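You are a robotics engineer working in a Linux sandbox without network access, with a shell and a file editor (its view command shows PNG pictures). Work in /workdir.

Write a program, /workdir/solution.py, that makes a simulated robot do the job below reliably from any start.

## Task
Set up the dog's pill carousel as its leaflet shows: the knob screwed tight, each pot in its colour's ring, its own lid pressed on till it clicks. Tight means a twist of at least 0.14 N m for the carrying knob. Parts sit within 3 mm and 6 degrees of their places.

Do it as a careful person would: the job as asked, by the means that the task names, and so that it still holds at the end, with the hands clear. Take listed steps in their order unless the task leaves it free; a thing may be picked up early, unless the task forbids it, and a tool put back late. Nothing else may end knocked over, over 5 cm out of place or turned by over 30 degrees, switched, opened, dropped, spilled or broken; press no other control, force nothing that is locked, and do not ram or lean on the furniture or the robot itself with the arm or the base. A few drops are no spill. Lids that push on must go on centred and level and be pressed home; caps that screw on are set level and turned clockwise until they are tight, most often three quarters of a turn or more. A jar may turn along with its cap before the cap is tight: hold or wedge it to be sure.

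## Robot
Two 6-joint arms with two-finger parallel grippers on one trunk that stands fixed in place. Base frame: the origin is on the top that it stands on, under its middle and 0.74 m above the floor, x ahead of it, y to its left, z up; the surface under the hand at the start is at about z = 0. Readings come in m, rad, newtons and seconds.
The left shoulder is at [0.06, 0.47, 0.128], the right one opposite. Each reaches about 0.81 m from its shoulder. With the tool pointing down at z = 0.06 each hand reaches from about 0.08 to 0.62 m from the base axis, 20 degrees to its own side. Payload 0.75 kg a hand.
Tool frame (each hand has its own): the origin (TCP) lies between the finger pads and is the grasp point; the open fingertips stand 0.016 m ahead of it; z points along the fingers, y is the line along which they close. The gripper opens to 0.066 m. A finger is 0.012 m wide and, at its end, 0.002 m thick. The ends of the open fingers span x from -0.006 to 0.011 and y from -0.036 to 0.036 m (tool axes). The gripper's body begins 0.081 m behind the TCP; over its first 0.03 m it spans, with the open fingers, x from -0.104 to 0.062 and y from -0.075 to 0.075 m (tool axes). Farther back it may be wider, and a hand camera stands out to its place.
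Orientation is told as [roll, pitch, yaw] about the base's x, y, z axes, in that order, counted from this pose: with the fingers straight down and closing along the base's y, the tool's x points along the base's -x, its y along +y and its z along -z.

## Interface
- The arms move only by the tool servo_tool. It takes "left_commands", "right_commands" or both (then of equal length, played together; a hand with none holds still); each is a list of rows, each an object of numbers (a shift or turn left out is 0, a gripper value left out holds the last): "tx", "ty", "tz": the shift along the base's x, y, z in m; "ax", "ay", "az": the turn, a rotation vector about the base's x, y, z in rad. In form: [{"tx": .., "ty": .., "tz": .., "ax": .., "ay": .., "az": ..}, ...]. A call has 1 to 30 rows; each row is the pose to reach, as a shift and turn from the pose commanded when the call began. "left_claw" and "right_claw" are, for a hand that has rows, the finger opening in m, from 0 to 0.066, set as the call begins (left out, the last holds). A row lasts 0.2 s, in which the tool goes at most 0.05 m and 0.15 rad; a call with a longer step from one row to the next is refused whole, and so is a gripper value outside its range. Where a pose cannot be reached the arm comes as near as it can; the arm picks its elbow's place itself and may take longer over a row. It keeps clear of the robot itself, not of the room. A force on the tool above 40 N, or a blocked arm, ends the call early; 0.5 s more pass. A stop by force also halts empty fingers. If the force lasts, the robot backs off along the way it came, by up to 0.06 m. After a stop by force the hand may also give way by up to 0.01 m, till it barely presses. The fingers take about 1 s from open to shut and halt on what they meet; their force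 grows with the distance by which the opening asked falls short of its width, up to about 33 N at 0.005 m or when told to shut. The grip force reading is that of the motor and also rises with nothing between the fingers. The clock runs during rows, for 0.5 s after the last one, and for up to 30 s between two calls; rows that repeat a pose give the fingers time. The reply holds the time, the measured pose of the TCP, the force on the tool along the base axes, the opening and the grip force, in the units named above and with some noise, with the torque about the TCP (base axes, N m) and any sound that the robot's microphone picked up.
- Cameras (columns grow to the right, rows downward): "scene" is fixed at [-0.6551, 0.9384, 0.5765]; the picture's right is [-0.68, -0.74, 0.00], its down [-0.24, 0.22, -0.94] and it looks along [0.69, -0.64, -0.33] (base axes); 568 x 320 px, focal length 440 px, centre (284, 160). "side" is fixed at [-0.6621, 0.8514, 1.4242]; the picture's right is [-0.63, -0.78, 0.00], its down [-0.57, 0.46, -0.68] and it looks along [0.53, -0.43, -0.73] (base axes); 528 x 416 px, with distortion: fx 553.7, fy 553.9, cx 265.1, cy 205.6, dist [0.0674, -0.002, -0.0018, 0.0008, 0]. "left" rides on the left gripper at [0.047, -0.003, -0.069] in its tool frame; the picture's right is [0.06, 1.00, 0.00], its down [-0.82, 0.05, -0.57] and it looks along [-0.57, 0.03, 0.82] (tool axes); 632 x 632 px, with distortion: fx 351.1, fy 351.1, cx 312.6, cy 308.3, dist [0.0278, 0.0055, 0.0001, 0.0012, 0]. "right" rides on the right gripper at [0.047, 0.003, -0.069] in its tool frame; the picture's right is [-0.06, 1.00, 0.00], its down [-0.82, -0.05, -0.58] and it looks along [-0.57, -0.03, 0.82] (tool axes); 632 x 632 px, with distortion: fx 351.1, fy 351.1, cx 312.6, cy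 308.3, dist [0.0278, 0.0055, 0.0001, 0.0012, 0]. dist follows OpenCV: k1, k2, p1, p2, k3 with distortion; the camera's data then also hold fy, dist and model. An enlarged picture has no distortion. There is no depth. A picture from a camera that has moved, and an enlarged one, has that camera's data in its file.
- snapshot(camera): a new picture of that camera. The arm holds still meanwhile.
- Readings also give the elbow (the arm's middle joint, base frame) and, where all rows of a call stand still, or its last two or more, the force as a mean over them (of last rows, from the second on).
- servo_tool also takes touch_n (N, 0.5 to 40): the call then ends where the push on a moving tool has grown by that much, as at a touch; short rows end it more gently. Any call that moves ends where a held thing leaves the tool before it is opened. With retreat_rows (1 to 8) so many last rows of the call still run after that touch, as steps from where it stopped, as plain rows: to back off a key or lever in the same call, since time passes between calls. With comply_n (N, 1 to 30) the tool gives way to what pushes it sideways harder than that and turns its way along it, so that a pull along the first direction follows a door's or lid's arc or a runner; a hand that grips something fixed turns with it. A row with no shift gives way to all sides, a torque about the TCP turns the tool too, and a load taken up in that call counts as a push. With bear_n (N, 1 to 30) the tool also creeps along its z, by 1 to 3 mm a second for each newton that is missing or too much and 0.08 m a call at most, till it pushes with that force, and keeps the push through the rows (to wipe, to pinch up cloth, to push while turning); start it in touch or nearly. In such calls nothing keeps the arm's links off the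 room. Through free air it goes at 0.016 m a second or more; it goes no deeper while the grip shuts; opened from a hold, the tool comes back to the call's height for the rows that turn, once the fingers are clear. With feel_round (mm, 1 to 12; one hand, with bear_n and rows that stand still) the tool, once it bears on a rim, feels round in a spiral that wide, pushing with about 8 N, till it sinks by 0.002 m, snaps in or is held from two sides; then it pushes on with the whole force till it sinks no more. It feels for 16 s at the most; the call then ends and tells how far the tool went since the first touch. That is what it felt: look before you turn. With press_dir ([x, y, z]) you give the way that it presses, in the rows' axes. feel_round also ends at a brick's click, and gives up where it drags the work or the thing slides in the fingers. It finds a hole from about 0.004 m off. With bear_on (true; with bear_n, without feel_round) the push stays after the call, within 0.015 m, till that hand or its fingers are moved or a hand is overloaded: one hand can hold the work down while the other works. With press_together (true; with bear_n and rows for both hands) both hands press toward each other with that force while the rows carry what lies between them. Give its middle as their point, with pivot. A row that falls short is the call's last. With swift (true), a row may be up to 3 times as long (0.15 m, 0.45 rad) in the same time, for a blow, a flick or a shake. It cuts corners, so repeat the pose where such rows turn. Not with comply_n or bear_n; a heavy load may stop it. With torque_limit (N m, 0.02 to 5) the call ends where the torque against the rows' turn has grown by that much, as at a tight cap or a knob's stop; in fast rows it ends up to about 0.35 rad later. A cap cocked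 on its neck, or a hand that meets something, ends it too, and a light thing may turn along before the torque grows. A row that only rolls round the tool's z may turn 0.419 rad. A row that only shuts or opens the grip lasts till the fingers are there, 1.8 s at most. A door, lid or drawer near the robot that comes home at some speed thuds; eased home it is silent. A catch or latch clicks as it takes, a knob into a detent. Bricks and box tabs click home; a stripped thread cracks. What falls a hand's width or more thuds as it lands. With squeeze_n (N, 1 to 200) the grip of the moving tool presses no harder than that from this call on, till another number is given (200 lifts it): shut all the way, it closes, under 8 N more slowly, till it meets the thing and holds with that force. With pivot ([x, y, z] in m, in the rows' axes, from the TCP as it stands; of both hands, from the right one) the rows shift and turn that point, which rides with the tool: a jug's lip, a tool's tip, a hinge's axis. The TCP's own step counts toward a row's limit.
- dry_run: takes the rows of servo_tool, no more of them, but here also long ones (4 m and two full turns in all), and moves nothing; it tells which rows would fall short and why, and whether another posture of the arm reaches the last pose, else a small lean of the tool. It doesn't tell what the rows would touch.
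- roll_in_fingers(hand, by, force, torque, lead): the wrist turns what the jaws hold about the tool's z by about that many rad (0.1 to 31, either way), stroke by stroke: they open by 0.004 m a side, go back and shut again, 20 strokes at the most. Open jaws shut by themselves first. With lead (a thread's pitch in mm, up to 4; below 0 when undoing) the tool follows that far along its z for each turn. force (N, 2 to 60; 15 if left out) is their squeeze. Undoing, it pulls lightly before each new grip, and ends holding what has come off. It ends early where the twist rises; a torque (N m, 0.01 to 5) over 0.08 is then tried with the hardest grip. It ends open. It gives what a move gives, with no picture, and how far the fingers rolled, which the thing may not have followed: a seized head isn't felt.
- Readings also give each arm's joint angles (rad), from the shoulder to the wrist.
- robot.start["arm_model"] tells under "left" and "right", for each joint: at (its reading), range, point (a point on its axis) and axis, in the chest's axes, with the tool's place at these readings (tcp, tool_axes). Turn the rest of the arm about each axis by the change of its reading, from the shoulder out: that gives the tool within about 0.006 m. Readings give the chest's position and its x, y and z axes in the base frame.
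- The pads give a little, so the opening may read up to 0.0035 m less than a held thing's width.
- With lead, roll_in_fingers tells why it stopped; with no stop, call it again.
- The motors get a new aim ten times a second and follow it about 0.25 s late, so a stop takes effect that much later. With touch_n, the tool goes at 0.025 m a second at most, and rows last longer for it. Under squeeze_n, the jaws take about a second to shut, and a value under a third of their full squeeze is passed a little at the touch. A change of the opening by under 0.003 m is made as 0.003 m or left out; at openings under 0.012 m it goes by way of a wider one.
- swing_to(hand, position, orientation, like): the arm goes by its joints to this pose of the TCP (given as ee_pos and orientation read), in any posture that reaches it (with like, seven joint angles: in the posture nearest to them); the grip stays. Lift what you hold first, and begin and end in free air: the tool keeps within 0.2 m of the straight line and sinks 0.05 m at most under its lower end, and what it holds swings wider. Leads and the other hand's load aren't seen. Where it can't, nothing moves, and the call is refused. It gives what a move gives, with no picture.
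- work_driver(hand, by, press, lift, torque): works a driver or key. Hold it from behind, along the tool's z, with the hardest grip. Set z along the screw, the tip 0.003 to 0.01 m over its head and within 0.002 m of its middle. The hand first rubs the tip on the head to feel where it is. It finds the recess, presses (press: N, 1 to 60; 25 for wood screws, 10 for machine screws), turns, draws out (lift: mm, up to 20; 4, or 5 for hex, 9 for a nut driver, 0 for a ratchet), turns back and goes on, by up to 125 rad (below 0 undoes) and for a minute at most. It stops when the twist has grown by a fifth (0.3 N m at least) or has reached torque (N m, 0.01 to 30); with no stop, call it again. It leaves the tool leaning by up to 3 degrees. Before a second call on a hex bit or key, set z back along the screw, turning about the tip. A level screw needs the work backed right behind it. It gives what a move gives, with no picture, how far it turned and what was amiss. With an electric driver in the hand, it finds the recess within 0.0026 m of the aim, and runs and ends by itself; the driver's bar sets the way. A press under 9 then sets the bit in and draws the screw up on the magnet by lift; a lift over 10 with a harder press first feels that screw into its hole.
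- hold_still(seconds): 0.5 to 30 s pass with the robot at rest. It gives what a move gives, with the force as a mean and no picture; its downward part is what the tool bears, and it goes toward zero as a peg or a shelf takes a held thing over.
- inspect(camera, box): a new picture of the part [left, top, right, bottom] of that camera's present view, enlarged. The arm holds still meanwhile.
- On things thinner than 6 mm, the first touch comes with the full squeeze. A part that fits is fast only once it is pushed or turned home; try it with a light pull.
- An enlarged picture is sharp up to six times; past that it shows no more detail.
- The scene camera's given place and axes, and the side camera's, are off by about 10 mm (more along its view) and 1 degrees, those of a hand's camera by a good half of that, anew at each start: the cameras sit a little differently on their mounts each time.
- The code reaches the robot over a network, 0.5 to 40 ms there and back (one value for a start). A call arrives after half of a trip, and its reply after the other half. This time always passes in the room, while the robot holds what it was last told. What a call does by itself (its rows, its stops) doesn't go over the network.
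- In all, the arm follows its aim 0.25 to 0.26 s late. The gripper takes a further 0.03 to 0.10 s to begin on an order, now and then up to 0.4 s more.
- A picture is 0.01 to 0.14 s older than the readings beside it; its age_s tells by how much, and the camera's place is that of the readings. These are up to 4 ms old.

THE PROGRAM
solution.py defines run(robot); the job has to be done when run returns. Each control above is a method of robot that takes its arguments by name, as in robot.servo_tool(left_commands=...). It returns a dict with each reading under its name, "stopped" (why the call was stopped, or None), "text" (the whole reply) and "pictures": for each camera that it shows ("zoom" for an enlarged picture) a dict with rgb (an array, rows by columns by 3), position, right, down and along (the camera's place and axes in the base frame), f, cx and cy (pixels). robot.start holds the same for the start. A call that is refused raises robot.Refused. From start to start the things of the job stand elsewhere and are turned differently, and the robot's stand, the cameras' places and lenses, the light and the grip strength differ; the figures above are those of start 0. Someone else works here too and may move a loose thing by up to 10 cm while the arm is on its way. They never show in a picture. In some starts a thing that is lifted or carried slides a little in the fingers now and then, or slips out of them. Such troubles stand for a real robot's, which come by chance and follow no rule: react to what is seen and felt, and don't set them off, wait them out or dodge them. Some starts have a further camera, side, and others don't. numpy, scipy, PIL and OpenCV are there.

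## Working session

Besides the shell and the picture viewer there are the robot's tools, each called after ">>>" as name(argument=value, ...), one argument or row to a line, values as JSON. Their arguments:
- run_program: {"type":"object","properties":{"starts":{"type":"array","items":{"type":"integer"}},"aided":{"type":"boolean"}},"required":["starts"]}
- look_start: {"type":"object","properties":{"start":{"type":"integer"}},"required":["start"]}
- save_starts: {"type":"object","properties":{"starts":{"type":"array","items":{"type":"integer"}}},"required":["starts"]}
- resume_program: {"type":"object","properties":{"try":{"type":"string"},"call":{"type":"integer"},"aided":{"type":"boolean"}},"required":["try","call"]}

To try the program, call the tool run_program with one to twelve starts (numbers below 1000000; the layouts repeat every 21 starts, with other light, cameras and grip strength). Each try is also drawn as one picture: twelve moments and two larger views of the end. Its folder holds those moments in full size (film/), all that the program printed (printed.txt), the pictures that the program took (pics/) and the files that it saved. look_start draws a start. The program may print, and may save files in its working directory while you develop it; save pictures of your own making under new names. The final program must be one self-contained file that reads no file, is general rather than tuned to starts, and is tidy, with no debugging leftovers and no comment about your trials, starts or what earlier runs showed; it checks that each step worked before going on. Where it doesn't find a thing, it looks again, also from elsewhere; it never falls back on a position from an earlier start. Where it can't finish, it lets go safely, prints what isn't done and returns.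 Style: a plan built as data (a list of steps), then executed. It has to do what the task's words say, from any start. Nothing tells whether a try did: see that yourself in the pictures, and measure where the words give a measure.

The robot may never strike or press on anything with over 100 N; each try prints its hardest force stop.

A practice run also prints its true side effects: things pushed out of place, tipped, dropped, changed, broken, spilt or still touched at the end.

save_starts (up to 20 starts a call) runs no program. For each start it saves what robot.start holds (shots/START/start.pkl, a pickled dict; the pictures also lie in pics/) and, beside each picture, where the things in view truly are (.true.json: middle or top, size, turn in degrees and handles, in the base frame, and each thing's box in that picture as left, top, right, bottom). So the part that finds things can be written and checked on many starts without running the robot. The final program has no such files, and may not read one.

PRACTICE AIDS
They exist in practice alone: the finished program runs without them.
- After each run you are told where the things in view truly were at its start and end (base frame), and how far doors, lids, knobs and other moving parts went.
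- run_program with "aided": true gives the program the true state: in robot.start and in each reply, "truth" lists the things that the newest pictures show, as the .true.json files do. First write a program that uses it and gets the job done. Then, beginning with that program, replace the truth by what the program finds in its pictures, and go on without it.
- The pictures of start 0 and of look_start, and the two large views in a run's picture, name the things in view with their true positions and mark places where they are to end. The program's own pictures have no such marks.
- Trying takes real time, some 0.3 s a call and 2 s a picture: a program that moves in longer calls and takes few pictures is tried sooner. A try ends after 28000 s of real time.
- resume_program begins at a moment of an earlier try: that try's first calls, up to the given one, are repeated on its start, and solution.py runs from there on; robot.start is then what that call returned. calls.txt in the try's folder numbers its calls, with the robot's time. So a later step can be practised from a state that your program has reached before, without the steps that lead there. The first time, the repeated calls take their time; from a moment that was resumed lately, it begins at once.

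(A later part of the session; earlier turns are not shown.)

```bash
cd /workdir; ls; wc -l src/*; cat src/p1_head*
```

```text
dev
pics
runs
shots
solution.py
src
src_bak_019
src_bak_027
src_bak_029
src_bak_033
src_bak_034
start0
  224 src/p1_head.py
  258 src/p2_vision.py
  336 src/p3_arm.py
  220 src/p4_bench.py
  210 src/p5_job.py
  270 src/p6_hands.py
  364 src/p7_steps.py
 1882 total
"""Set up a seven-day pill carousel: screw the knob on, seat the pots, press the lids on.

The arms are soft and their readings are off by several degrees, so each arm first calibrates
itself by looking at the carousel's base. Every later grasp and insertion is then steered by
fitting the outlines of the parts, which are all solids of revolution, to the hand camera's picture.
Units are metres, radians and newtons; poses are 4 x 4 matrices.
"""
from collections import namedtuple
from contextlib import suppress
from copy import copy, deepcopy
from dataclasses import dataclass, field
from itertools import chain

import cv2
import numpy as np
from scipy.optimize import least_squares
from scipy.spatial.transform import Rotation


class Trouble(Exception):
    """A step did not go as planned."""


def cheapest(options):
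    return min(options, key=lambda option: option.cost)


# ------------------------------------------------------------------------------ geometry

UP = np.array([0.0, 0.0, 1.0])
FINGERS_DOWN = np.diag([-1.0, 1.0, -1.0])
YAWS = np.arange(-np.pi, np.pi, np.pi / 18)
inv = np.linalg.inv
norm = np.linalg.norm


def turn(vector):
    return Rotation.from_rotvec(vector).as_matrix()


def turn_vector(matrix):
    return Rotation.from_matrix(matrix).as_rotvec()


def about(axis, angle):
    """Rotation matrices about the x (0), y (1) or z (2) axis, for any array of angles."""
    i, j = (axis + 1) % 3, (axis + 2) % 3
    matrix = np.zeros(np.shape(angle) + (3, 3))
    matrix[..., axis, axis] = 1
    matrix[..., i, i] = matrix[..., j, j] = np.cos(angle)
    matrix[..., j, i] = np.sin(angle)
    matrix[..., i, j] = -np.sin(angle)
    return matrix


def pose(position=(0, 0, 0), rotation=np.eye(3)):
    matrix = np.zeros(np.broadcast_shapes(np.shape(position)[:-1], np.shape(rotation)[:-2]) + (4, 4))
    matrix[..., :3, :3], matrix[..., :3, 3], matrix[..., 3, 3] = rotation, position, 1
    return matrix


def twist(six):
    """The pose given by a shift and a rotation vector."""
    return pose(six[:3], turn(six[3:]))


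def untwist(matrix):
    return np.concatenate([matrix[..., :3, 3], turn_vector(matrix[..., :3, :3])], -1)


def steps(start, goals):
    """The shifts and turns, along and about the base's axes, that lead from one pose to others."""
    return np.c_[goals[:, :3, 3] - start[:3, 3], turn_vector(goals[:, :3, :3] @ start[:3, :3].T)]


def placed(matrix, points):
    return points @ np.swapaxes(matrix[..., :3, :3], -1, -2) + matrix[..., None, :3, 3]


def raised(matrix, height):
    return pose(UP * height) @ matrix


def unit(vector):
    return vector / norm(vector)


def heading(vector):
    return np.arctan2(vector[1], vector[0])


def swing(start, end):
    """The shortest rotation that takes one unit vector to another."""
    return Rotation.align_vectors([end], [start])[0].as_matrix()


def tilt(matrix):
    """How far a pose's z axis is from pointing up."""
    return np.arccos(np.clip(matrix[2, 2], -1, 1))


def level(matrix):
    """The nearest pose that stands upright on the table."""
    return pose(matrix[:3, 3] * [1, 1, 0], about(2, heading(matrix[:3, 0])))


def hand_axes(yaw, lean):
    """Tool axes with the fingers closing level; lean > 0 draws the tips back towards the camera's side."""
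    return about(2, yaw) @ about(1, lean) @ FINGERS_DOWN


# ------------------------------------------------------------------------------ the parts

COLOURS = ("red", "orange", "yellow", "green", "blue", "purple", "pink")
# Each colour's range of hue, that range where the picture is overexposed, and its least saturation.
LOOKS = {"red": ((-12, 10), (-12, 10), 0.55), "orange": ((10, 35), (10, 50), 0.68), "yellow": ((37, 70), (50, 70), 0.5),
         "green": ((80, 170), (80, 170), 0.35), "blue": ((200, 243), (190, 243), 0.42),
         "purple": ((248, 300), (248, 292), 0.35), "pink": ((305, 348), (292, 348), 0.21)}

# A part is a list of convex pieces, each a profile of (height, radius) from its underside up.
BASE_RADIUS, BASE_TOP, RING_TOP, RING_CIRCLE, STUD_TOP = 0.106, 0.02, 0.032, 0.061, 0.032
DISC = [(0.0054, 0.1047), (0.0067, BASE_RADIUS), (0.0182, BASE_RADIUS), (BASE_TOP, 0.1042)]
RING = [(BASE_TOP, 0.0218), (RING_TOP, 0.0218)]
FLUTED_HEAD = [(0.0575, 0.0076), (0.0634, 0.0158), (0.076, 0.0158), (0.0788, 0.013)]
SHAPES = {
    "pot": [[(0, 0.0174), (0.0006, 0.018), (0.033, 0.018), (0.034, 0.017)]],
    "lid": [[(0, 0.0212), (0.011, 0.0212), (0.0121, 0.0201)]],
    "knob": [[(0, 0.0178), (0.0096, 0.018), (0.0136, 0.014)], [(0.0136, 0.008), (0.0575, 0.008)], FLUTED_HEAD],
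}
HEIGHT = {kind: pieces[-1][-1][0] for kind, pieces in SHAPES.items()}
RADIUS = {kind: max(r for piece in pieces for _, r in piece) for kind, pieces in SHAPES.items()}

Solid = namedtuple("Solid", "pose profile colour")


def ring_pose(colour):
    """Where a colour's ring is on the base; the days run clockwise."""
    angle = np.pi / 2 - COLOURS.index(colour) * 2 * np.pi / len(COLOURS)
    return pose([RING_CIRCLE * np.cos(angle), RING_CIRCLE * np.sin(angle), 0])


def base_solids(where=np.eye(4)):
    return [Solid(where, DISC, "white")] + [Solid(where @ ring_pose(c), RING, c) for c in COLOURS]


def part_solids(kind, colour, where=np.eye(4)):
    return [Solid(where, profile, colour) for profile in SHAPES[kind]]


def shifted(matrix, solids):
    return [solid._replace(pose=matrix @ solid.pose) for solid in solids]


def bounds(solid):
    """Bottom, top and radius of the cylinder that encloses a solid."""
    return solid.profile[0][0], solid.profile[-1][0], max(r for _, r in solid.profile)


def rim_points(profile, count):
    angle = np.linspace(0, 2 * np.pi, count, endpoint=False)
    return np.vstack([np.c_[r * np.cos(angle), r * np.sin(angle), np.full(count, z)] for z, r in profile])


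def distance_to(solid, points):
    """Signed distance of points from the cylinder that encloses a solid."""
    bottom, top, radius = bounds(solid)
    local = (points - solid.pose[:3, 3]) @ solid.pose[:3, :3]
    out = np.hypot(local[..., 0], local[..., 1]) - radius
    beyond = np.maximum(bottom - local[..., 2], local[..., 2] - top)
    return np.hypot(np.maximum(out, 0), np.maximum(beyond, 0)) + np.minimum(np.maximum(out, beyond), 0)


def hides(solid, eye, points):
    """Which points lie behind or inside a solid's cylinder, as seen from the eye."""
    bottom, top, radius = bounds(solid)
    start = (eye - solid.pose[:3, 3]) @ solid.pose[:3, :3]
    ray = (points - eye) @ solid.pose[:3, :3] + 1e-12
    a, b = (ray[:, :2] ** 2).sum(1), ray[:, :2] @ start[:2]
    root = np.sqrt(np.maximum(b * b - a * (start[:2] @ start[:2] - radius ** 2), 0))
    ends = (np.array([[bottom], [top]]) - start[2]) / ray[:, 2]
    enter = np.maximum(np.maximum((-b - root) / a, ends.min(0)), 0)
    leave = np.minimum(np.minimum((-b + root) / a, ends.max(0)), 0.995)
    return enter < leave


# ------------------------------------------------------------------------------ the hand

OPEN = 0.066
TIP = np.array([0.0025, 0.0, 0.016])
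# A finger's sections in the tool frame: z, least x, greatest x, thickness.
FINGER = [(0.016, -0.006, 0.011, 0.003), (-0.03, -0.014, 0.019, 0.02), (-0.081, -0.022, 0.027, 0.028)]
# Boxes in the tool frame: the gripper's body, the bracket behind it, the camera and the wrist.
HAND_BOXES = [((-0.035, -0.075, -0.111), (0.04, 0.075, -0.081)), ((-0.13, -0.025, -0.15), (-0.035, 0.025, -0.092)),
              ((0.035, -0.02, -0.111), (0.062, 0.02, -0.069)), ((-0.04, -0.04, -0.22), (0.04, 0.04, -0.111))]


def finger_points(opening, side, depths, margins=0.0):
    """Points on one finger (side is +1 or -1) at these depths in the tool frame, with a margin at each."""
    z, *sizes = np.array(FINGER[::-1]).T
    low, high, thick = (np.interp(depths, z, size) + way * margins for size, way in zip(sizes, (-1, 1, 1)))
    return np.array([(x, side * (opening / 2 + y), depth) for depth, a, b, c in zip(depths, low, high, thick)
                     for x, y in [(a, 0), (b, 0), (a, c / 2), (b, c / 2), *((x, c) for x in np.linspace(a, b, 4))]])


def box_points(low, high):
    axes = [np.linspace(a, b, 2 + int((b - a) / 0.028)) for a, b in zip(low, high)]
    points = np.stack(np.meshgrid(*axes), -1).reshape(-1, 3)
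    return points[(np.isclose(points, low) | np.isclose(points, high)).any(1)]


BODY_POINTS = np.vstack([box_points(*box) for box in HAND_BOXES])


def both_fingers(opening):
    """Points on both fingers, with a margin that grows from the tips up."""
    up = np.array([0, 0.008, 0.016, 0.026, 0.036, 0.046, 0.056, 0.066, 0.078])
    margins = np.minimum(0.06 * up + 1.6 * up ** 2, 0.008)
    return np.vstack([finger_points(opening, side, TIP[2] - up, margins) for side in (1, -1)])


def lowest(tools, points):
    """The height of the lowest of these points of the hand, at each tool pose."""
    return placed(tools, points)[..., 2].min(-1)
```

```bash
cd /workdir; cat src/p2_vision*
```

```text
# ------------------------------------------------------------------------------ seeing

Fit = namedtuple("Fit", "pose information support count")


class View:
    """A hand camera's picture, sorted by colour, with the pose from which it was taken."""

    def __init__(self, picture):
        self.focal = np.array([picture["f"], picture.get("fy", picture["f"])], float)
        self.centre = np.array([picture["cx"], picture["cy"]], float)
        self.distortion = np.array(picture.get("dist", np.zeros(5)), float)
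        self.image = cv2.GaussianBlur(picture["rgb"].astype(np.float32) / 255, (0, 0), 0.7)
        self.pose = camera_pose(picture)
        self.fingers = self.explained = np.zeros(self.image.shape[:2], np.uint8)
        hue, saturation, value = cv2.split(cv2.cvtColor(self.image, cv2.COLOR_RGB2HSV))
        masks = {colour: tint(colour, hue, saturation, value) > LOOKS[colour][2] for colour in COLOURS}
        masks["table"] = (hue > 12) & (hue < 38) & (saturation > 0.3) & ~masks["orange"]
        masks["white"] = (saturation < 0.25) & (value > 0.3)
        masks["grey"] = (saturation < 0.3) & (value > 0.06)
        self.value = value
        self.masks = {name: mask.astype(np.uint8) for name, mask in masks.items()}

    def distort(self, local):
        """Pixels of points that are given in the camera's own frame."""
        depth = np.maximum(local[..., 2], 1e-3)
        x, y = np.clip(local[..., 0] / depth, -9, 9), np.clip(local[..., 1] / depth, -9, 9)
        k1, k2, p1, p2, k3 = self.distortion
        r2 = np.minimum(x * x + y * y, 3)
        gain = 1 + r2 * (k1 + r2 * (k2 + r2 * k3))
        bent = np.stack([x * gain + 2 * p1 * x * y + p2 * (r2 + 2 * x * x),
                         y * gain + p1 * (r2 + 2 * y * y) + 2 * p2 * x * y], -1)
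        return bent * self.focal + self.centre

    def local(self, points):
        return (points - self.pose[:3, 3]) @ self.pose[:3, :3]

    def pixels(self, points):
        return self.distort(self.local(points))

    def on_plane(self, pixels, height):
        """Where the rays through the pixels meet the level plane at that height."""
        matrix = np.array([[self.focal[0], 0, self.centre[0]], [0, self.focal[1], self.centre[1]], [0, 0, 1]])
        flat = cv2.undistortPoints(np.reshape(pixels, (-1, 1, 2)).astype(float), matrix, self.distortion)[:, 0]
        rays = np.c_[flat, np.ones(len(flat))] @ self.pose[:3, :3].T
        return self.pose[:3, 3] + rays * ((height - self.pose[2, 3]) / np.minimum(rays[:, 2:], -1e-3))

    @staticmethod
    def sample(image, pixels, outside=0):
        pixels = np.asarray(pixels, np.float32)
        flat = pixels if pixels.ndim == 3 else pixels[None]
        smooth = cv2.INTER_NEAREST if image.dtype == np.uint8 else cv2.INTER_LINEAR
        values = cv2.remap(image, flat, None, smooth, borderMode=cv2.BORDER_CONSTANT, borderValue=(outside,) * 3)
        return values if pixels.ndim == 3 else values[0]

    def shows(self, points):
        """Which points are within the picture and not behind a finger."""
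        return self.sample(self.fingers, self.pixels(points), outside=1) == 0

    def shadow(self, clouds, margin=0):
        """A mask of the convex hulls of these clouds of points."""
        mask = np.zeros(self.image.shape[:2], np.uint8)
        for cloud in clouds:
            local = self.local(cloud)
            local = local[local[:, 2] > 0.004]
            if len(local) > 2:
                cv2.fillConvexPoly(mask, cv2.convexHull(self.distort(local).round().astype(np.int32)), 1)
        return cv2.dilate(mask, round_kernel(margin)) if margin else mask

    def silhouette(self, solids, margin=0):
        return self.shadow([placed(s.pose, rim_points(s.profile, 32)) for s in solids], margin)

    def outline(self, solid):
        """Points along a solid's outline, with their outward normals in the picture."""
        points = placed(solid.pose, rim_points(solid.profile, 120))
        local = self.local(points)
        ahead = local[:, 2] > 0.01
        if ahead.sum() < 30:
            return np.zeros((0, 3)), np.zeros((0, 2))
        points, flat = points[ahead], local[ahead, :2] / local[ahead, 2:] * self.focal
        hull = cv2.convexHull(flat.astype(np.float32), returnPoints=False)[:, 0]
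        hull = np.r_[hull, hull[0]]
        length = np.r_[0, np.cumsum(norm(np.diff(flat[hull], axis=0), axis=1))]
        count = int(np.clip(length[-1] / 3, 24, 600))
        along = (np.arange(count) + 0.5) * length[-1] / count
        k = np.searchsorted(length, along) - 1
        share = ((along - length[k]) / (length[k + 1] - length[k]))[:, None]
        first, second = points[hull[k]], points[hull[k + 1]]
        tangent = self.pixels(second) - self.pixels(first)
        normal = np.c_[tangent[:, 1], -tangent[:, 0]] / np.maximum(norm(tangent, axis=1), 1e-9)[:, None]
        return first * (1 - share) + second * share, normal

    def edges(self, pixels, normals, colour, reach):
        """Along each normal, the nearest edge that has this colour on its inner side only."""
        paces = np.arange(-reach - 4, reach + 4.01, 0.5)
        lines = pixels[:, None] + normals[:, None] * paces[None, :, None]
        shade = self.sample(self.image, lines)
        slope = np.pad(norm(shade[:, 2:] - shade[:, :-2], axis=2), ((0, 0), (1, 1)))
        hidden = self.sample(self.fingers, lines, outside=1)
        i = np.arange(8, len(paces) - 8)
        good = slope[:, i] >= np.maximum.reduce([slope[:, i + k] for k in range(-4, 5)])
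        good &= (slope[:, i] > 0.025) & (hidden[:, i - 4] + hidden[:, i + 6] == 0)
        if colour in COLOURS:
            strength = tint(colour, *cv2.split(cv2.cvtColor(shade, cv2.COLOR_RGB2HSV)))
            inner = np.maximum(strength[:, i - 3], strength[:, i - 5])
            outer = np.minimum(strength[:, i + 4], strength[:, i + 7])
            least = LOOKS[colour][2]
            good &= (inner > np.maximum(0.6 * least, outer + 0.08)) & ((outer < least) | (reach < 4))
        else:
            inner = self.sample(self.masks[colour], lines)
            outer = self.sample(self.masks["table"], lines) if colour == "white" else 1 - inner
            differs = outer[:, i + 4] + outer[:, i + 6] == 2
            if colour == "grey":
                differs |= shade[:, i + 4, 1] > 1.3 * shade[:, i - 4, 1]
            good &= (inner[:, i - 3] + inner[:, i - 5] > 0) & differs
        rows = np.arange(len(pixels))
        best = np.where(good, np.abs(paces[i]), np.inf).argmin(1)
        before, peak, after = (slope[rows, i[best] + k] for k in (-1, 0, 1))
        offset = paces[i[best]] + 0.25 * (before - after) / np.minimum(before - 2 * peak + after, -1e-9)
        return pixels + normals * offset[:, None], good[rows, best]

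    def match(self, solids, others, reach):
        """Pair the visible outline points of the solids with edges.

        Returns the points, their normals, the edges, how many pixels off they may be, each one's share
        in the verdict (a long outline does not outvote the short ones), and how many points were visible.
        """
        pairs = [(np.zeros((0, 3)), np.zeros((0, 2)), np.zeros((0, 2)), np.zeros(0), np.zeros(0))]
        count, votes = 0, 1e-9
        for solid in solids:
            points, normals = self.outline(solid)
            if not len(points):
                continue
            pixels = self.pixels(points)
            seen = self.sample(self.fingers, pixels + 3 * normals, outside=1) == 0
            behind = points + (points - self.pose[:3, 3]) * 2
            for other in solids + others:
                if other is not solid and other.profile != DISC:
                    alike = other.colour == solid.colour
                    seen &= ~hides(other, self.pose[:3, 3], behind if alike else points)
            if seen.any():
                rough = 0.0007 if solid.profile == FLUTED_HEAD else 0.00025
                leeway = max(1, rough * self.focal[0] / norm(points.mean(0) - self.pose[:3, 3]))
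                edge, found = self.edges(pixels[seen], normals[seen], solid.colour, round(reach + leeway - 1))
                vote = min(1, 50 / seen.sum())
                pairs.append((points[seen][found], normals[seen][found], edge[found],
                              np.full(found.sum(), leeway), np.full(found.sum(), vote)))
                count, votes = count + seen.sum(), votes + vote * seen.sum()
        points, normals, edges, leeway, shares = (np.concatenate(column) for column in zip(*pairs))
        return points, normals, edges, leeway, shares / votes, count

    def fit(self, solids, guess, doubt, search, others=()):
        """Move a body (solids in its own frame) from the guess until its outline lies on the picture's edges.

        doubt holds the guess's standard deviations along and about the body's axes, search is how far
        away (m) edges are first looked for, and others are known solids that may hide the body.
        """
        where, weight = guess, np.asarray(doubt, float) ** -2
        first = np.clip(search * self.focal[0] / norm(self.local(guess[:3, 3])), 2, 60)
        reaches = [first] + [r for r in (40, 27, 18, 12, 8, 5, 3) if r <= first] + [2, 2]
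        for reach in reaches:
            points, normals, edges, leeway, shares, count = self.match(shifted(where, solids), list(others), reach)
            if len(points) < 6:
                return Fit(guess, np.zeros((6, 6)), 0.0, count)
            points, scale = placed(inv(where), points), np.maximum(leeway / 2, reach / 4)
            for _ in range(5):
                local = self.local(placed(where, points))
                miss = ((self.distort(local) - edges) * normals).sum(1)
                pull = normals * self.focal
                pull = np.c_[pull, -(pull * local[:, :2]).sum(1) / local[:, 2]] / local[:, 2:]
                pull = pull @ self.pose[:3, :3].T @ where[:3, :3]
                jacobian = np.c_[pull, np.cross(points, pull)]
                weighted = jacobian.T / (4 * (scale ** 2 + miss ** 2))
                information = weighted @ jacobian
                slope = weighted @ miss + weight * untwist(inv(guess) @ where)
                where = where @ twist(-np.linalg.solve(information + np.diag(weight), slope))
        return Fit(where, information, shares[np.abs(miss) < leeway].sum(), count)

    def brightness(self, where, height, radius):
        """Brightness at the visible points of a circle round a body's axis."""
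        points = placed(where, rim_points([(height, radius)], 36))
        return self.sample(self.value, self.pixels(points))[self.shows(points)]

    def blobs(self, colour, ignore):
        """Filled outlines of the patches of a colour, leaving out what lies in the mask."""
        mask = cv2.morphologyEx(self.masks[colour] & (1 - (ignore | self.fingers)), cv2.MORPH_CLOSE, round_kernel(2))
        mask = cv2.morphologyEx(mask, cv2.MORPH_OPEN, round_kernel(1))
        for contour in cv2.findContours(mask, cv2.RETR_EXTERNAL, cv2.CHAIN_APPROX_SIMPLE)[0]:
            hull = cv2.convexHull(contour)
            if cv2.contourArea(contour) > 100:
                yield cv2.drawContours(np.zeros_like(mask), [contour], 0, 1, -1)
            if 100 < cv2.contourArea(contour) < 0.8 * cv2.contourArea(hull):
                yield cv2.drawContours(np.zeros_like(mask), [hull], 0, 1, -1)

    def search_knob(self, floor, ignore):
        """The poses on a floor at which a lying knob best matches dark grey that has something else on both sides."""
        cell, half = 0.003, 18
        xs, ys = (self.pose[axis, 3] + np.arange(-0.4, 0.4, cell) for axis in (0, 1))
        spots = np.stack(np.meshgrid(xs, ys, [floor + RADIUS["knob"]]), -1)[:, :, 0]
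        dark = self.sample((self.masks["grey"] > (ignore | self.fingers)) * (1 - self.value), self.pixels(spots))
        cells = np.stack(np.meshgrid(*[np.arange(-half, half + 1) * cell] * 2), -1)
        heights, radii = np.vstack(SHAPES["knob"]).T
        yaws, scores = YAWS[:len(YAWS) // 2], []
        for yaw in yaws:
            along, across = np.moveaxis(cells @ about(2, yaw)[:2, :2], -1, 0)
            beyond = np.abs(across) - np.interp(np.abs(along) + HEIGHT["knob"] / 2, heights, radii, right=np.nan)
            zones = [beyond < 0] + [(np.abs(beyond - 0.008) < 0.004) & (side * across > 0) for side in (1, -1)]
            inside, *flanks = (cv2.filter2D(dark, -1, zone / zone.sum()) for zone in zones)
            scores.append(inside - np.maximum(*flanks))
        best, way = np.max(scores, 0), np.argmax(scores, 0)
        for _ in range(3):
            _, score, _, (j, i) = cv2.minMaxLoc(best)
            if score > 0.2:
                yield from (raised(lying("knob", spots[i, j], yaws[way[i, j]] + flip), floor) for flip in (0, np.pi))
            cv2.circle(best, (j, i), half, 0, -1)

    def search_base(self):
        """The level pose at which the pattern of seven coloured rings best matches the picture."""
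        cell, pad = 0.004, 16
        xs, ys = np.arange(-0.1, 0.7, cell), np.arange(-0.5, 0.5, cell)
        pixels = self.pixels(np.stack(np.meshgrid(xs, ys, [(BASE_TOP + RING_TOP) / 2]), -1)[:, :, 0])
        spot, disc = (round_kernel(round(r / cell)).astype(np.float32) for r in (0.024, BASE_RADIUS))
        band = round_kernel(round(0.14 / cell)).astype(np.float32) - np.pad(disc, round(0.14 / cell) - len(disc) // 2)

        def share(name, kernel):
            return cv2.filter2D(self.sample(self.masks[name], pixels).astype(np.float32), -1, kernel / kernel.sum())

        maps = {colour: np.pad(np.minimum(share(colour, spot), 0.45), pad) for colour in COLOURS}
        on_table = np.minimum(share("table", band) / 0.3, 1) * (share("table", disc) < 0.25)
        best = (-1, None)
        for yaw in np.arange(0, 2 * np.pi, 0.07):
            score = 0
            for colour, found in maps.items():
                j, i = pad + np.round(about(2, yaw) @ ring_pose(colour)[:3, 3] / cell).astype(int)[:2]
                score = score + found[i:i + len(ys), j:j + len(xs)]
            score = score * on_table
            i, j = np.unravel_index(score.argmax(), score.shape)
            if score[i, j] > best[0]:
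                best = (score[i, j], pose([xs[j], ys[i], 0], about(2, yaw)))
        return best[1] if best[0] > 0.8 else None


def tint(colour, hue, saturation, value):
    """How strongly pixels show a colour, allowing for the way in which overexposure shifts and bleaches it."""
    glare = np.clip((value - 0.92) / 0.06, 0, 1)
    low, high = (usual + glare * (bright - usual) for usual, bright in zip(*LOOKS[colour][:2]))
    return (saturation + glare * np.minimum(saturation, 0.15)) * ((hue - low) % 360 < high - low) * (value > 0.06)


def round_kernel(radius):
    return cv2.getStructuringElement(cv2.MORPH_ELLIPSE, (2 * radius + 1, 2 * radius + 1))


def camera_pose(picture):
    axes = np.c_[picture["right"], picture["down"], picture["along"]]
    return pose(picture["position"], Rotation.from_matrix(axes).as_matrix())
```

```bash
cd /workdir; cat src/p3_arm*
```

```text
# ------------------------------------------------------------------------------ the arms

ROW_KEYS = ("tx", "ty", "tz", "ax", "ay", "az")
MOST_ROWS = 30
MOST_BIAS = 0.05
FRICTION = np.array([0.003, 0.01, 0.006, 0.001, 0.001, 0.002])
FINEST = np.array([0.0008, 0.0008, 0.001, 0.002, 0.002, 0.004])
# Joint ranges used in planning, and the angles that no path may pass.
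# Shoulder and elbow are counted from the stretched, upright arm.
JOINT_LOW = np.array([-2.9, -1.2, 0.22, -2.2, 0.25, -2.95])
JOINT_HIGH = np.array([2.9, 1.38, 2.82, 2.2, 2.14, 2.95])
JOINT_END = np.array([3.0, 1.4, 2.88, 3.0, 2.165, 3.0])
JOINT_STIFFNESS = np.array([430, 430, 150, 55, 55, 25])
# An arm's errors: six joint offsets, the camera's shift and turn on its mount, three sag factors.
ERROR_MEAN = np.r_[np.zeros(12), 0.005, 0.005, 0.004]
ERROR_DOUBT = np.r_[0.025, 0.012, 0.015, 0.04, 0.04, 0.04,
                    0.004, 0.004, 0.008, 0.008, 0.008, 0.008,
                    0.008, 0.004, 0.003]


class Arm:
    """One arm. Poses and joint angles are true ones, corrected for the arm's errors, unless called read."""

    def __init__(self, robot, side):
        self.robot, self.side, self.reply = robot, side, robot.start
        model = robot.start["arm_model"][side]
        shoulder, elbow, wrist = (np.array(model["point"][k]) for k in (1, 3, 5))
        self.shoulder = shoulder + robot.start["chest position"]
        self.lengths = norm(elbow - shoulder), norm(wrist - elbow), norm(model["tcp"] - wrist)
        self.inward = -np.sign(self.shoulder[1])
        self.guard = Solid(pose(self.shoulder * [1, 1, 0] + [0.004, 0, 0]), [(-0.1, 0.111), (0.08, 0.111)], None)
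        self.mount = inv(self.read_pose()) @ camera_pose(robot.start["pictures"][side])
        self.errors = ERROR_MEAN.copy()
        self.calibrated = False
        self.opening = OPEN
        self.load = self.in_hand = self.span = None
        self.heard = ""
        self.command, self.adrift = self.read_q, True
        # A joint rests off its command by a bias, give or take a band for its friction in the way it last went.
        self.bias, self.band, self.way = np.zeros(6), FRICTION, np.zeros(6)

    # ---- kinematics

    @staticmethod
    def links(q):
        """Axes of the upper arm, forearm, wrist and tool; the z axis of each points along it."""
        upper = about(2, q[..., 0]) @ about(1, q[..., 1])
        fore = upper @ about(1, q[..., 2])
        wrist = fore @ about(2, q[..., 3]) @ about(1, q[..., 4])
        return upper, fore, wrist, wrist @ about(2, q[..., 5])

    def forward(self, q):
        upper, fore, _, tool = self.links(q)
        reach = sum(link[..., 2] * size for link, size in zip((upper, fore, tool), self.lengths))
        return pose(self.shoulder + reach, tool)

    def inverse(self, tool):
        """Joint angles for tool poses, with the elbow up; a pose too far away gives a stretched elbow."""
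        upper, fore, hand = self.lengths
        wrist = tool[..., :3, 3] - tool[..., :3, 2] * hand - self.shoulder
        waist = np.arctan2(wrist[..., 1], wrist[..., 0])
        elbow = np.arccos(np.clip(((wrist ** 2).sum(-1) - upper ** 2 - fore ** 2) / (2 * upper * fore), -1, 0.985))
        shoulder = (np.arctan2(np.hypot(wrist[..., 0], wrist[..., 1]), wrist[..., 2])
                    - np.arctan2(fore * np.sin(elbow), upper + fore * np.cos(elbow)))
        rest = np.swapaxes(about(2, waist) @ about(1, shoulder + elbow), -1, -2) @ tool[..., :3, :3]
        return np.stack([waist, shoulder, elbow, np.arctan2(rest[..., 1, 2], rest[..., 0, 2]),
                         np.arccos(np.clip(rest[..., 2, 2], -1, 1)), np.arctan2(rest[..., 2, 1], -rest[..., 2, 0])], -1)

    def reaches(self, tool):
        q = self.inverse(tool) - self.errors[:6]
        return ((q > JOINT_LOW) & (q < JOINT_HIGH)).all(-1)

    def guard_gap(self, tools, points):
        """How far these points of the hand stay from the zone round the arm's foot that the robot will not enter."""
        return distance_to(self.guard, placed(self.forward(self.inverse(tools) - self.errors[:6]), points)).min(-1)

    def correction(self, q, errors):
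        """What has to be added to joint readings: their offsets and the sag under the arm's weight."""
        upper, fore, wrist, tool = self.links(q)
        hand = np.cross(tool[..., 2], -UP)
        sag = np.zeros(q.shape)
        sag[..., 2] = errors[12] * ((np.cross(fore[..., 2], -UP) + 0.2 * hand) * upper[..., 1]).sum(-1)
        sag[..., 3] = errors[13] * (hand * fore[..., 2]).sum(-1)
        sag[..., 4] = errors[14] * (hand * wrist[..., 1]).sum(-1)
        return errors[:6] + sag

    def lead(self, q, way=0):
        """How far commands have to lead the joints: for the arm's weight, and for friction in the way they go."""
        forearm = np.sin(q[..., 1] + q[..., 2])
        lever = self.lengths[0] * np.sin(q[..., 1]) + self.lengths[1] * forearm
        lead = np.zeros(q.shape) + self.band * way
        lead[..., 1] = (2.5 * lead[..., 1] - 0.044) * lever
        lead[..., 2] -= 0.011 * forearm
        return lead + self.bias

    def true_camera(self, read_q, errors):
        return self.forward(read_q + self.correction(read_q, errors)) @ self.mount @ twist(errors[6:12])

    def read_pose(self):
        rotation = Rotation.from_euler("xyz", self.reply[f"{self.side}_orientation"]).as_matrix()
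        return pose(self.reply[f"{self.side}_ee_pos"], rotation @ FINGERS_DOWN)

    @property
    def read_q(self):
        return self.inverse(self.read_pose())

    @property
    def q(self):
        return self.read_q + self.correction(self.read_q, self.errors)

    @property
    def poise(self):
        """The command that would hold the arm where it is, with no push."""
        return self.read_q + self.lead(self.read_q)

    @property
    def pose(self):
        return self.forward(self.q)

    @property
    def camera(self):
        """The camera's pose in the tool frame."""
        return self.mount @ twist(self.errors[6:12])

    @property
    def width(self):
        return self.reply[f"{self.side}_grip_width"]

    @property
    def holding(self):
        return self.load is not None and self.width > self.span - 0.007

    @property
    def torque(self):
        """The twist about the upright that the hand meets."""
        return self.reply[f"{self.side}_moment"][2]

    def tips_at(self, point):
        """The tool pose, turned as it is now, that has the fingertips at a point."""
        return pose(point, self.pose[:3, :3]) @ pose(-TIP)

    # ---- looking

    def look(self):
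        """A picture from this hand, with the fingers masked; view.tool is the tool's pose at that moment."""
        view = View(self.robot.snapshot(camera=self.side)["pictures"][self.side])
        view.read_q = self.inverse(view.pose @ inv(self.mount))
        view.pose = self.true_camera(view.read_q, self.errors)
        view.tool = view.pose @ inv(self.camera)
        depths = np.linspace(FINGER[0][0], FINGER[-1][0], 12)
        fingers = [placed(view.tool, finger_points(self.width, side, depths)) for side in (1, -1)]
        view.fingers = view.shadow(fingers, 4 if self.calibrated else 12)
        log('  pic', _dump(None, self.side))
        return view

    # ---- moving

    def note(self, reply):
        self.reply = reply
        self.heard += f" {reply.get('heard', '')}"

    def servo(self, commands, **options):
        """Play a list of joint commands in one call. Returns why it ended early, or None."""
        rows = steps(self.forward(self.command), self.forward(np.asarray(commands)))
        options[f"{self.side}_commands"] = [dict(zip(ROW_KEYS, map(float, row))) for row in rows]
        self.note(self.robot.servo_tool(**options))
        stopped = self.reply["stopped"] or next((why for key, why in self.reply.items() if "out of reach" in key), None)
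        self.command = commands[-1]
        if stopped or "bear_n" in options:
            self.command, self.adrift = self.poise, True
        if self.reply.get('heard') or stopped: log('  !!', self.side, self.reply['clock'], self.reply.get('heard'), str(stopped)[:110], self.read_q.round(2))
        return stopped

    def spaced(self, path, step):
        """Evenly spaced joint positions along a path, at most step (m) and three times that (rad) apart."""
        fine = np.vstack([np.linspace(a, b, 8, endpoint=False) for a, b in zip(path, path[1:])] + [path[-1:]])
        tools = self.forward(fine)
        moves = untwist(inv(tools[:-1]) @ tools[1:])
        length = np.r_[0, np.cumsum(np.maximum(norm(moves[:, :3], axis=1), norm(moves[:, 3:], axis=1) / 3) + 1e-9)]
        marks = np.linspace(0, length[-1], int(np.ceil(length[-1] / step)) + 1)
        return np.stack([np.interp(marks, length, joint) for joint in fine.T], -1)

    def follow(self, path, step=0.032, free=True):
        """Go through true joint positions, leading each joint by its friction in the way it has to go.

        A move that ends in free air shows how far the joints fall short, and the leads are adjusted by that.
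        """
        self.anchor()
        path = np.clip(path - self.correction(path, self.errors), -JOINT_END, JOINT_END)
        path = self.spaced(np.vstack([self.read_q, path]), step)
        ways, last, way = [], path[0], np.zeros(6)
        for q in path[1:]:
            moving = np.abs(q - last) > FINEST
            way, last = np.where(moving, np.sign(q - last), way), np.where(moving, q, last)
            ways.append(way)
        commands = path[1:] + self.lead(path[1:], np.array(ways))
        self.play(np.vstack([commands, commands[-1:]]))
        if free:
            short = path[-1] - self.read_q
            turned = (way * self.way < 0) & (np.abs(path[-1] - path[0]).max() < 0.05)
            self.band = np.clip(self.band + turned * np.clip(0.2 * (way * short - 0.001), -0.002, 0.001), 0, 0.015)
            unexplained = self.command - self.read_q - self.lead(path[-1], way)
            self.bias = np.clip(self.bias + 0.75 * unexplained, -MOST_BIAS, MOST_BIAS)
            if np.abs(self.bias).max() > 0.025: log('  bias', self.bias.round(3))
        self.way = np.where(way != 0, way, self.way)

    def play(self, commands):
        """Send joint commands in as many calls as they need, with no row longer than is allowed."""
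        rows = [self.command]
        for command in commands:
            rows.extend(self.spaced(np.array([rows[-1], command]), 0.045)[1:])
        for first in range(1, len(rows), MOST_ROWS):
            stopped = self.servo(rows[first:first + MOST_ROWS])
            if stopped:
                raise Trouble(f"the {self.side} arm was stopped: {stopped}")

    def anchor(self):
        """After a stop the robot's command is not known, so command the present pose outright."""
        if self.adrift:
            command = self.poise
            goal = self.forward(command)
            angles = Rotation.from_matrix(goal[:3, :3] @ FINGERS_DOWN).as_euler("xyz")
            with suppress(self.robot.Refused):
                self.note(self.robot.swing_to(hand=self.side, like=self.reply[f"{self.side}_joint angles"],
                                              position=goal[:3, 3].tolist(), orientation=angles.tolist()))
                self.command, self.adrift = command, False
            log('  anchor', self.adrift, self.reply.get('stopped'), ((self.poise - command) * 1000).round(1))

    def miss(self, goal):
        """How far the fingertips are from where they are to be; height counts less, a turn with a lever of 5 cm."""
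        error = steps(goal @ pose(TIP), (self.pose @ pose(TIP))[None])[0]
        return max(norm(error[:3] * [1, 1, 0.5]), 0.05 * norm(error[3:5]))

    def settle(self, goal, within, tries=6):
        """Correct the tool's pose in free air until it is that near the goal.

        It always arrives from above, so that friction acts alike each time and the joints are free to go on down.
        """
        for _ in range(tries):
            if self.miss(goal) < within and self.way[1] > 0:
                return
            self.follow(self.inverse(np.array([raised(goal, 0.018), goal])), 0.006)
            log('    settle', ((self.pose - goal)[:3, 3] * 1000).round(1), round(self.miss(goal) * 1000, 1))

    def slide(self, goal, step=0.01, free=True):
        """Move the tool along a straight line."""
        start = self.pose
        shift, rotation = goal[:3, 3] - start[:3, 3], turn_vector(goal[:3, :3] @ start[:3, :3].T)
        shares = np.linspace(0, 1, 3 + int(norm(shift) / 0.01 + norm(rotation) / 0.05))[1:, None]
        tools = pose(start[:3, 3] + shares * shift, turn(shares * rotation) @ start[:3, :3])
        self.follow(self.inverse(tools), step, free)

    def press(self, force):
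        """Bear straight down on what the tool touches, by leading each joint for the torque that it lacks."""
        felt = np.r_[self.reply[f"{self.side}_contact_force"], self.reply[f"{self.side}_moment"]]
        levers = steps(self.forward(self.read_q), self.forward(self.read_q + 1e-5 * np.eye(6))) / 1e-5
        change = levers @ (felt - [0, 0, force, 0, 0, 0]) / JOINT_STIFFNESS
        self.play(self.command + np.outer([0.5, 1, 1], change))

    def sink(self, force):
        """Bear down until the tool goes no deeper."""
        for _ in range(6):
            before = self.pose[2, 3]
            self.press(force)
            if before - self.pose[2, 3] < 0.0006:
                return

    def feel_in(self):
        """Feel round on a rim until the held thing drops in."""
        self.servo([self.command] * 4, bear_n=12, feel_round=4, press_dir=[0, 0, -1])

    def lower_to_touch(self):
        """Creep down until something is met."""
        self.servo([self.command] * 15, bear_n=5, press_dir=[0, 0, -1])

    def relax(self):
        """Stop pushing, but stay in touch."""
        self.anchor()
        self.play([self.inverse(raised(self.forward(self.poise), -0.0007))] * 2)

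    def claw(self, opening, **options):
        """Set the fingers' opening, with the arm at rest, and wait until they are there."""
        if abs(opening - self.opening) > 0.001:
            self.opening = float(opening)
            self.servo([self.command] * 4, **{f"{self.side}_claw": self.opening}, **options)

    def grip(self, span):
        """Shut the fingers; tells whether they met something of that width."""
        self.claw(0, squeeze_n=200)
        self.span = span
        return abs(self.width - span + 0.0015) < 0.004


Solution = namedtuple("Solution", "cost errors base breaks misfit")


def solve_errors(arm, sightings):
    """The arm's errors that best explain its sightings of the base, each (read joints, base as seen, weights).

    The base may have been moved between two sightings, so breaks in the series are tried as well.
    """
    joints, seen, weights = (np.array(column) for column in zip(*sightings))

    def solve(breaks, errors):
        period = np.searchsorted(sorted(breaks), np.arange(len(seen)), side="right")
        found = arm.true_camera(joints, errors) @ seen
        rough = np.array([found[period == k][0] for k in range(len(breaks) + 1)])
        start = np.r_[errors, np.c_[rough[:, :2, 3], np.arctan2(rough[:, 1, 0], rough[:, 0, 0])].ravel()]

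        def bases(x):
            flat = x[len(errors):].reshape(-1, 3)
            return pose(flat * [1, 1, 0], about(2, flat[:, 2]))

        def misfit(x):
            gaps = untwist(inv(arm.true_camera(joints, x[:len(errors)]) @ seen) @ bases(x)[period])
            return np.r_[(weights @ gaps[..., None]).ravel(), (x[:len(errors)] - ERROR_MEAN) / ERROR_DOUBT]

        fit = least_squares(misfit, start, x_scale=0.01, loss="soft_l1", f_scale=2, max_nfev=30)
        cost = fit.cost + 15 * len(breaks)
        return Solution(cost, fit.x[:len(errors)], bases(fit.x)[-1], breaks, np.mean(fit.fun ** 2))

    best = solve([], arm.errors)
    while best.misfit > 3 and len(best.breaks) < min(2, len(seen) - 1):
        other = cheapest(solve(best.breaks + [k], ERROR_MEAN) for k in range(1, len(seen)) if k not in best.breaks)
        if other.cost >= best.cost:
            break
        best = other
    return best


def sighting(view, fit):
    """What solve_errors needs to know about one fit of the base."""
    spread = inv(fit.information + np.eye(6)) + np.diag([2e-4] * 3 + [1e-3] * 3) ** 2
    return view.read_q, inv(view.pose) @ fit.pose, np.linalg.cholesky(inv(spread)).T
```

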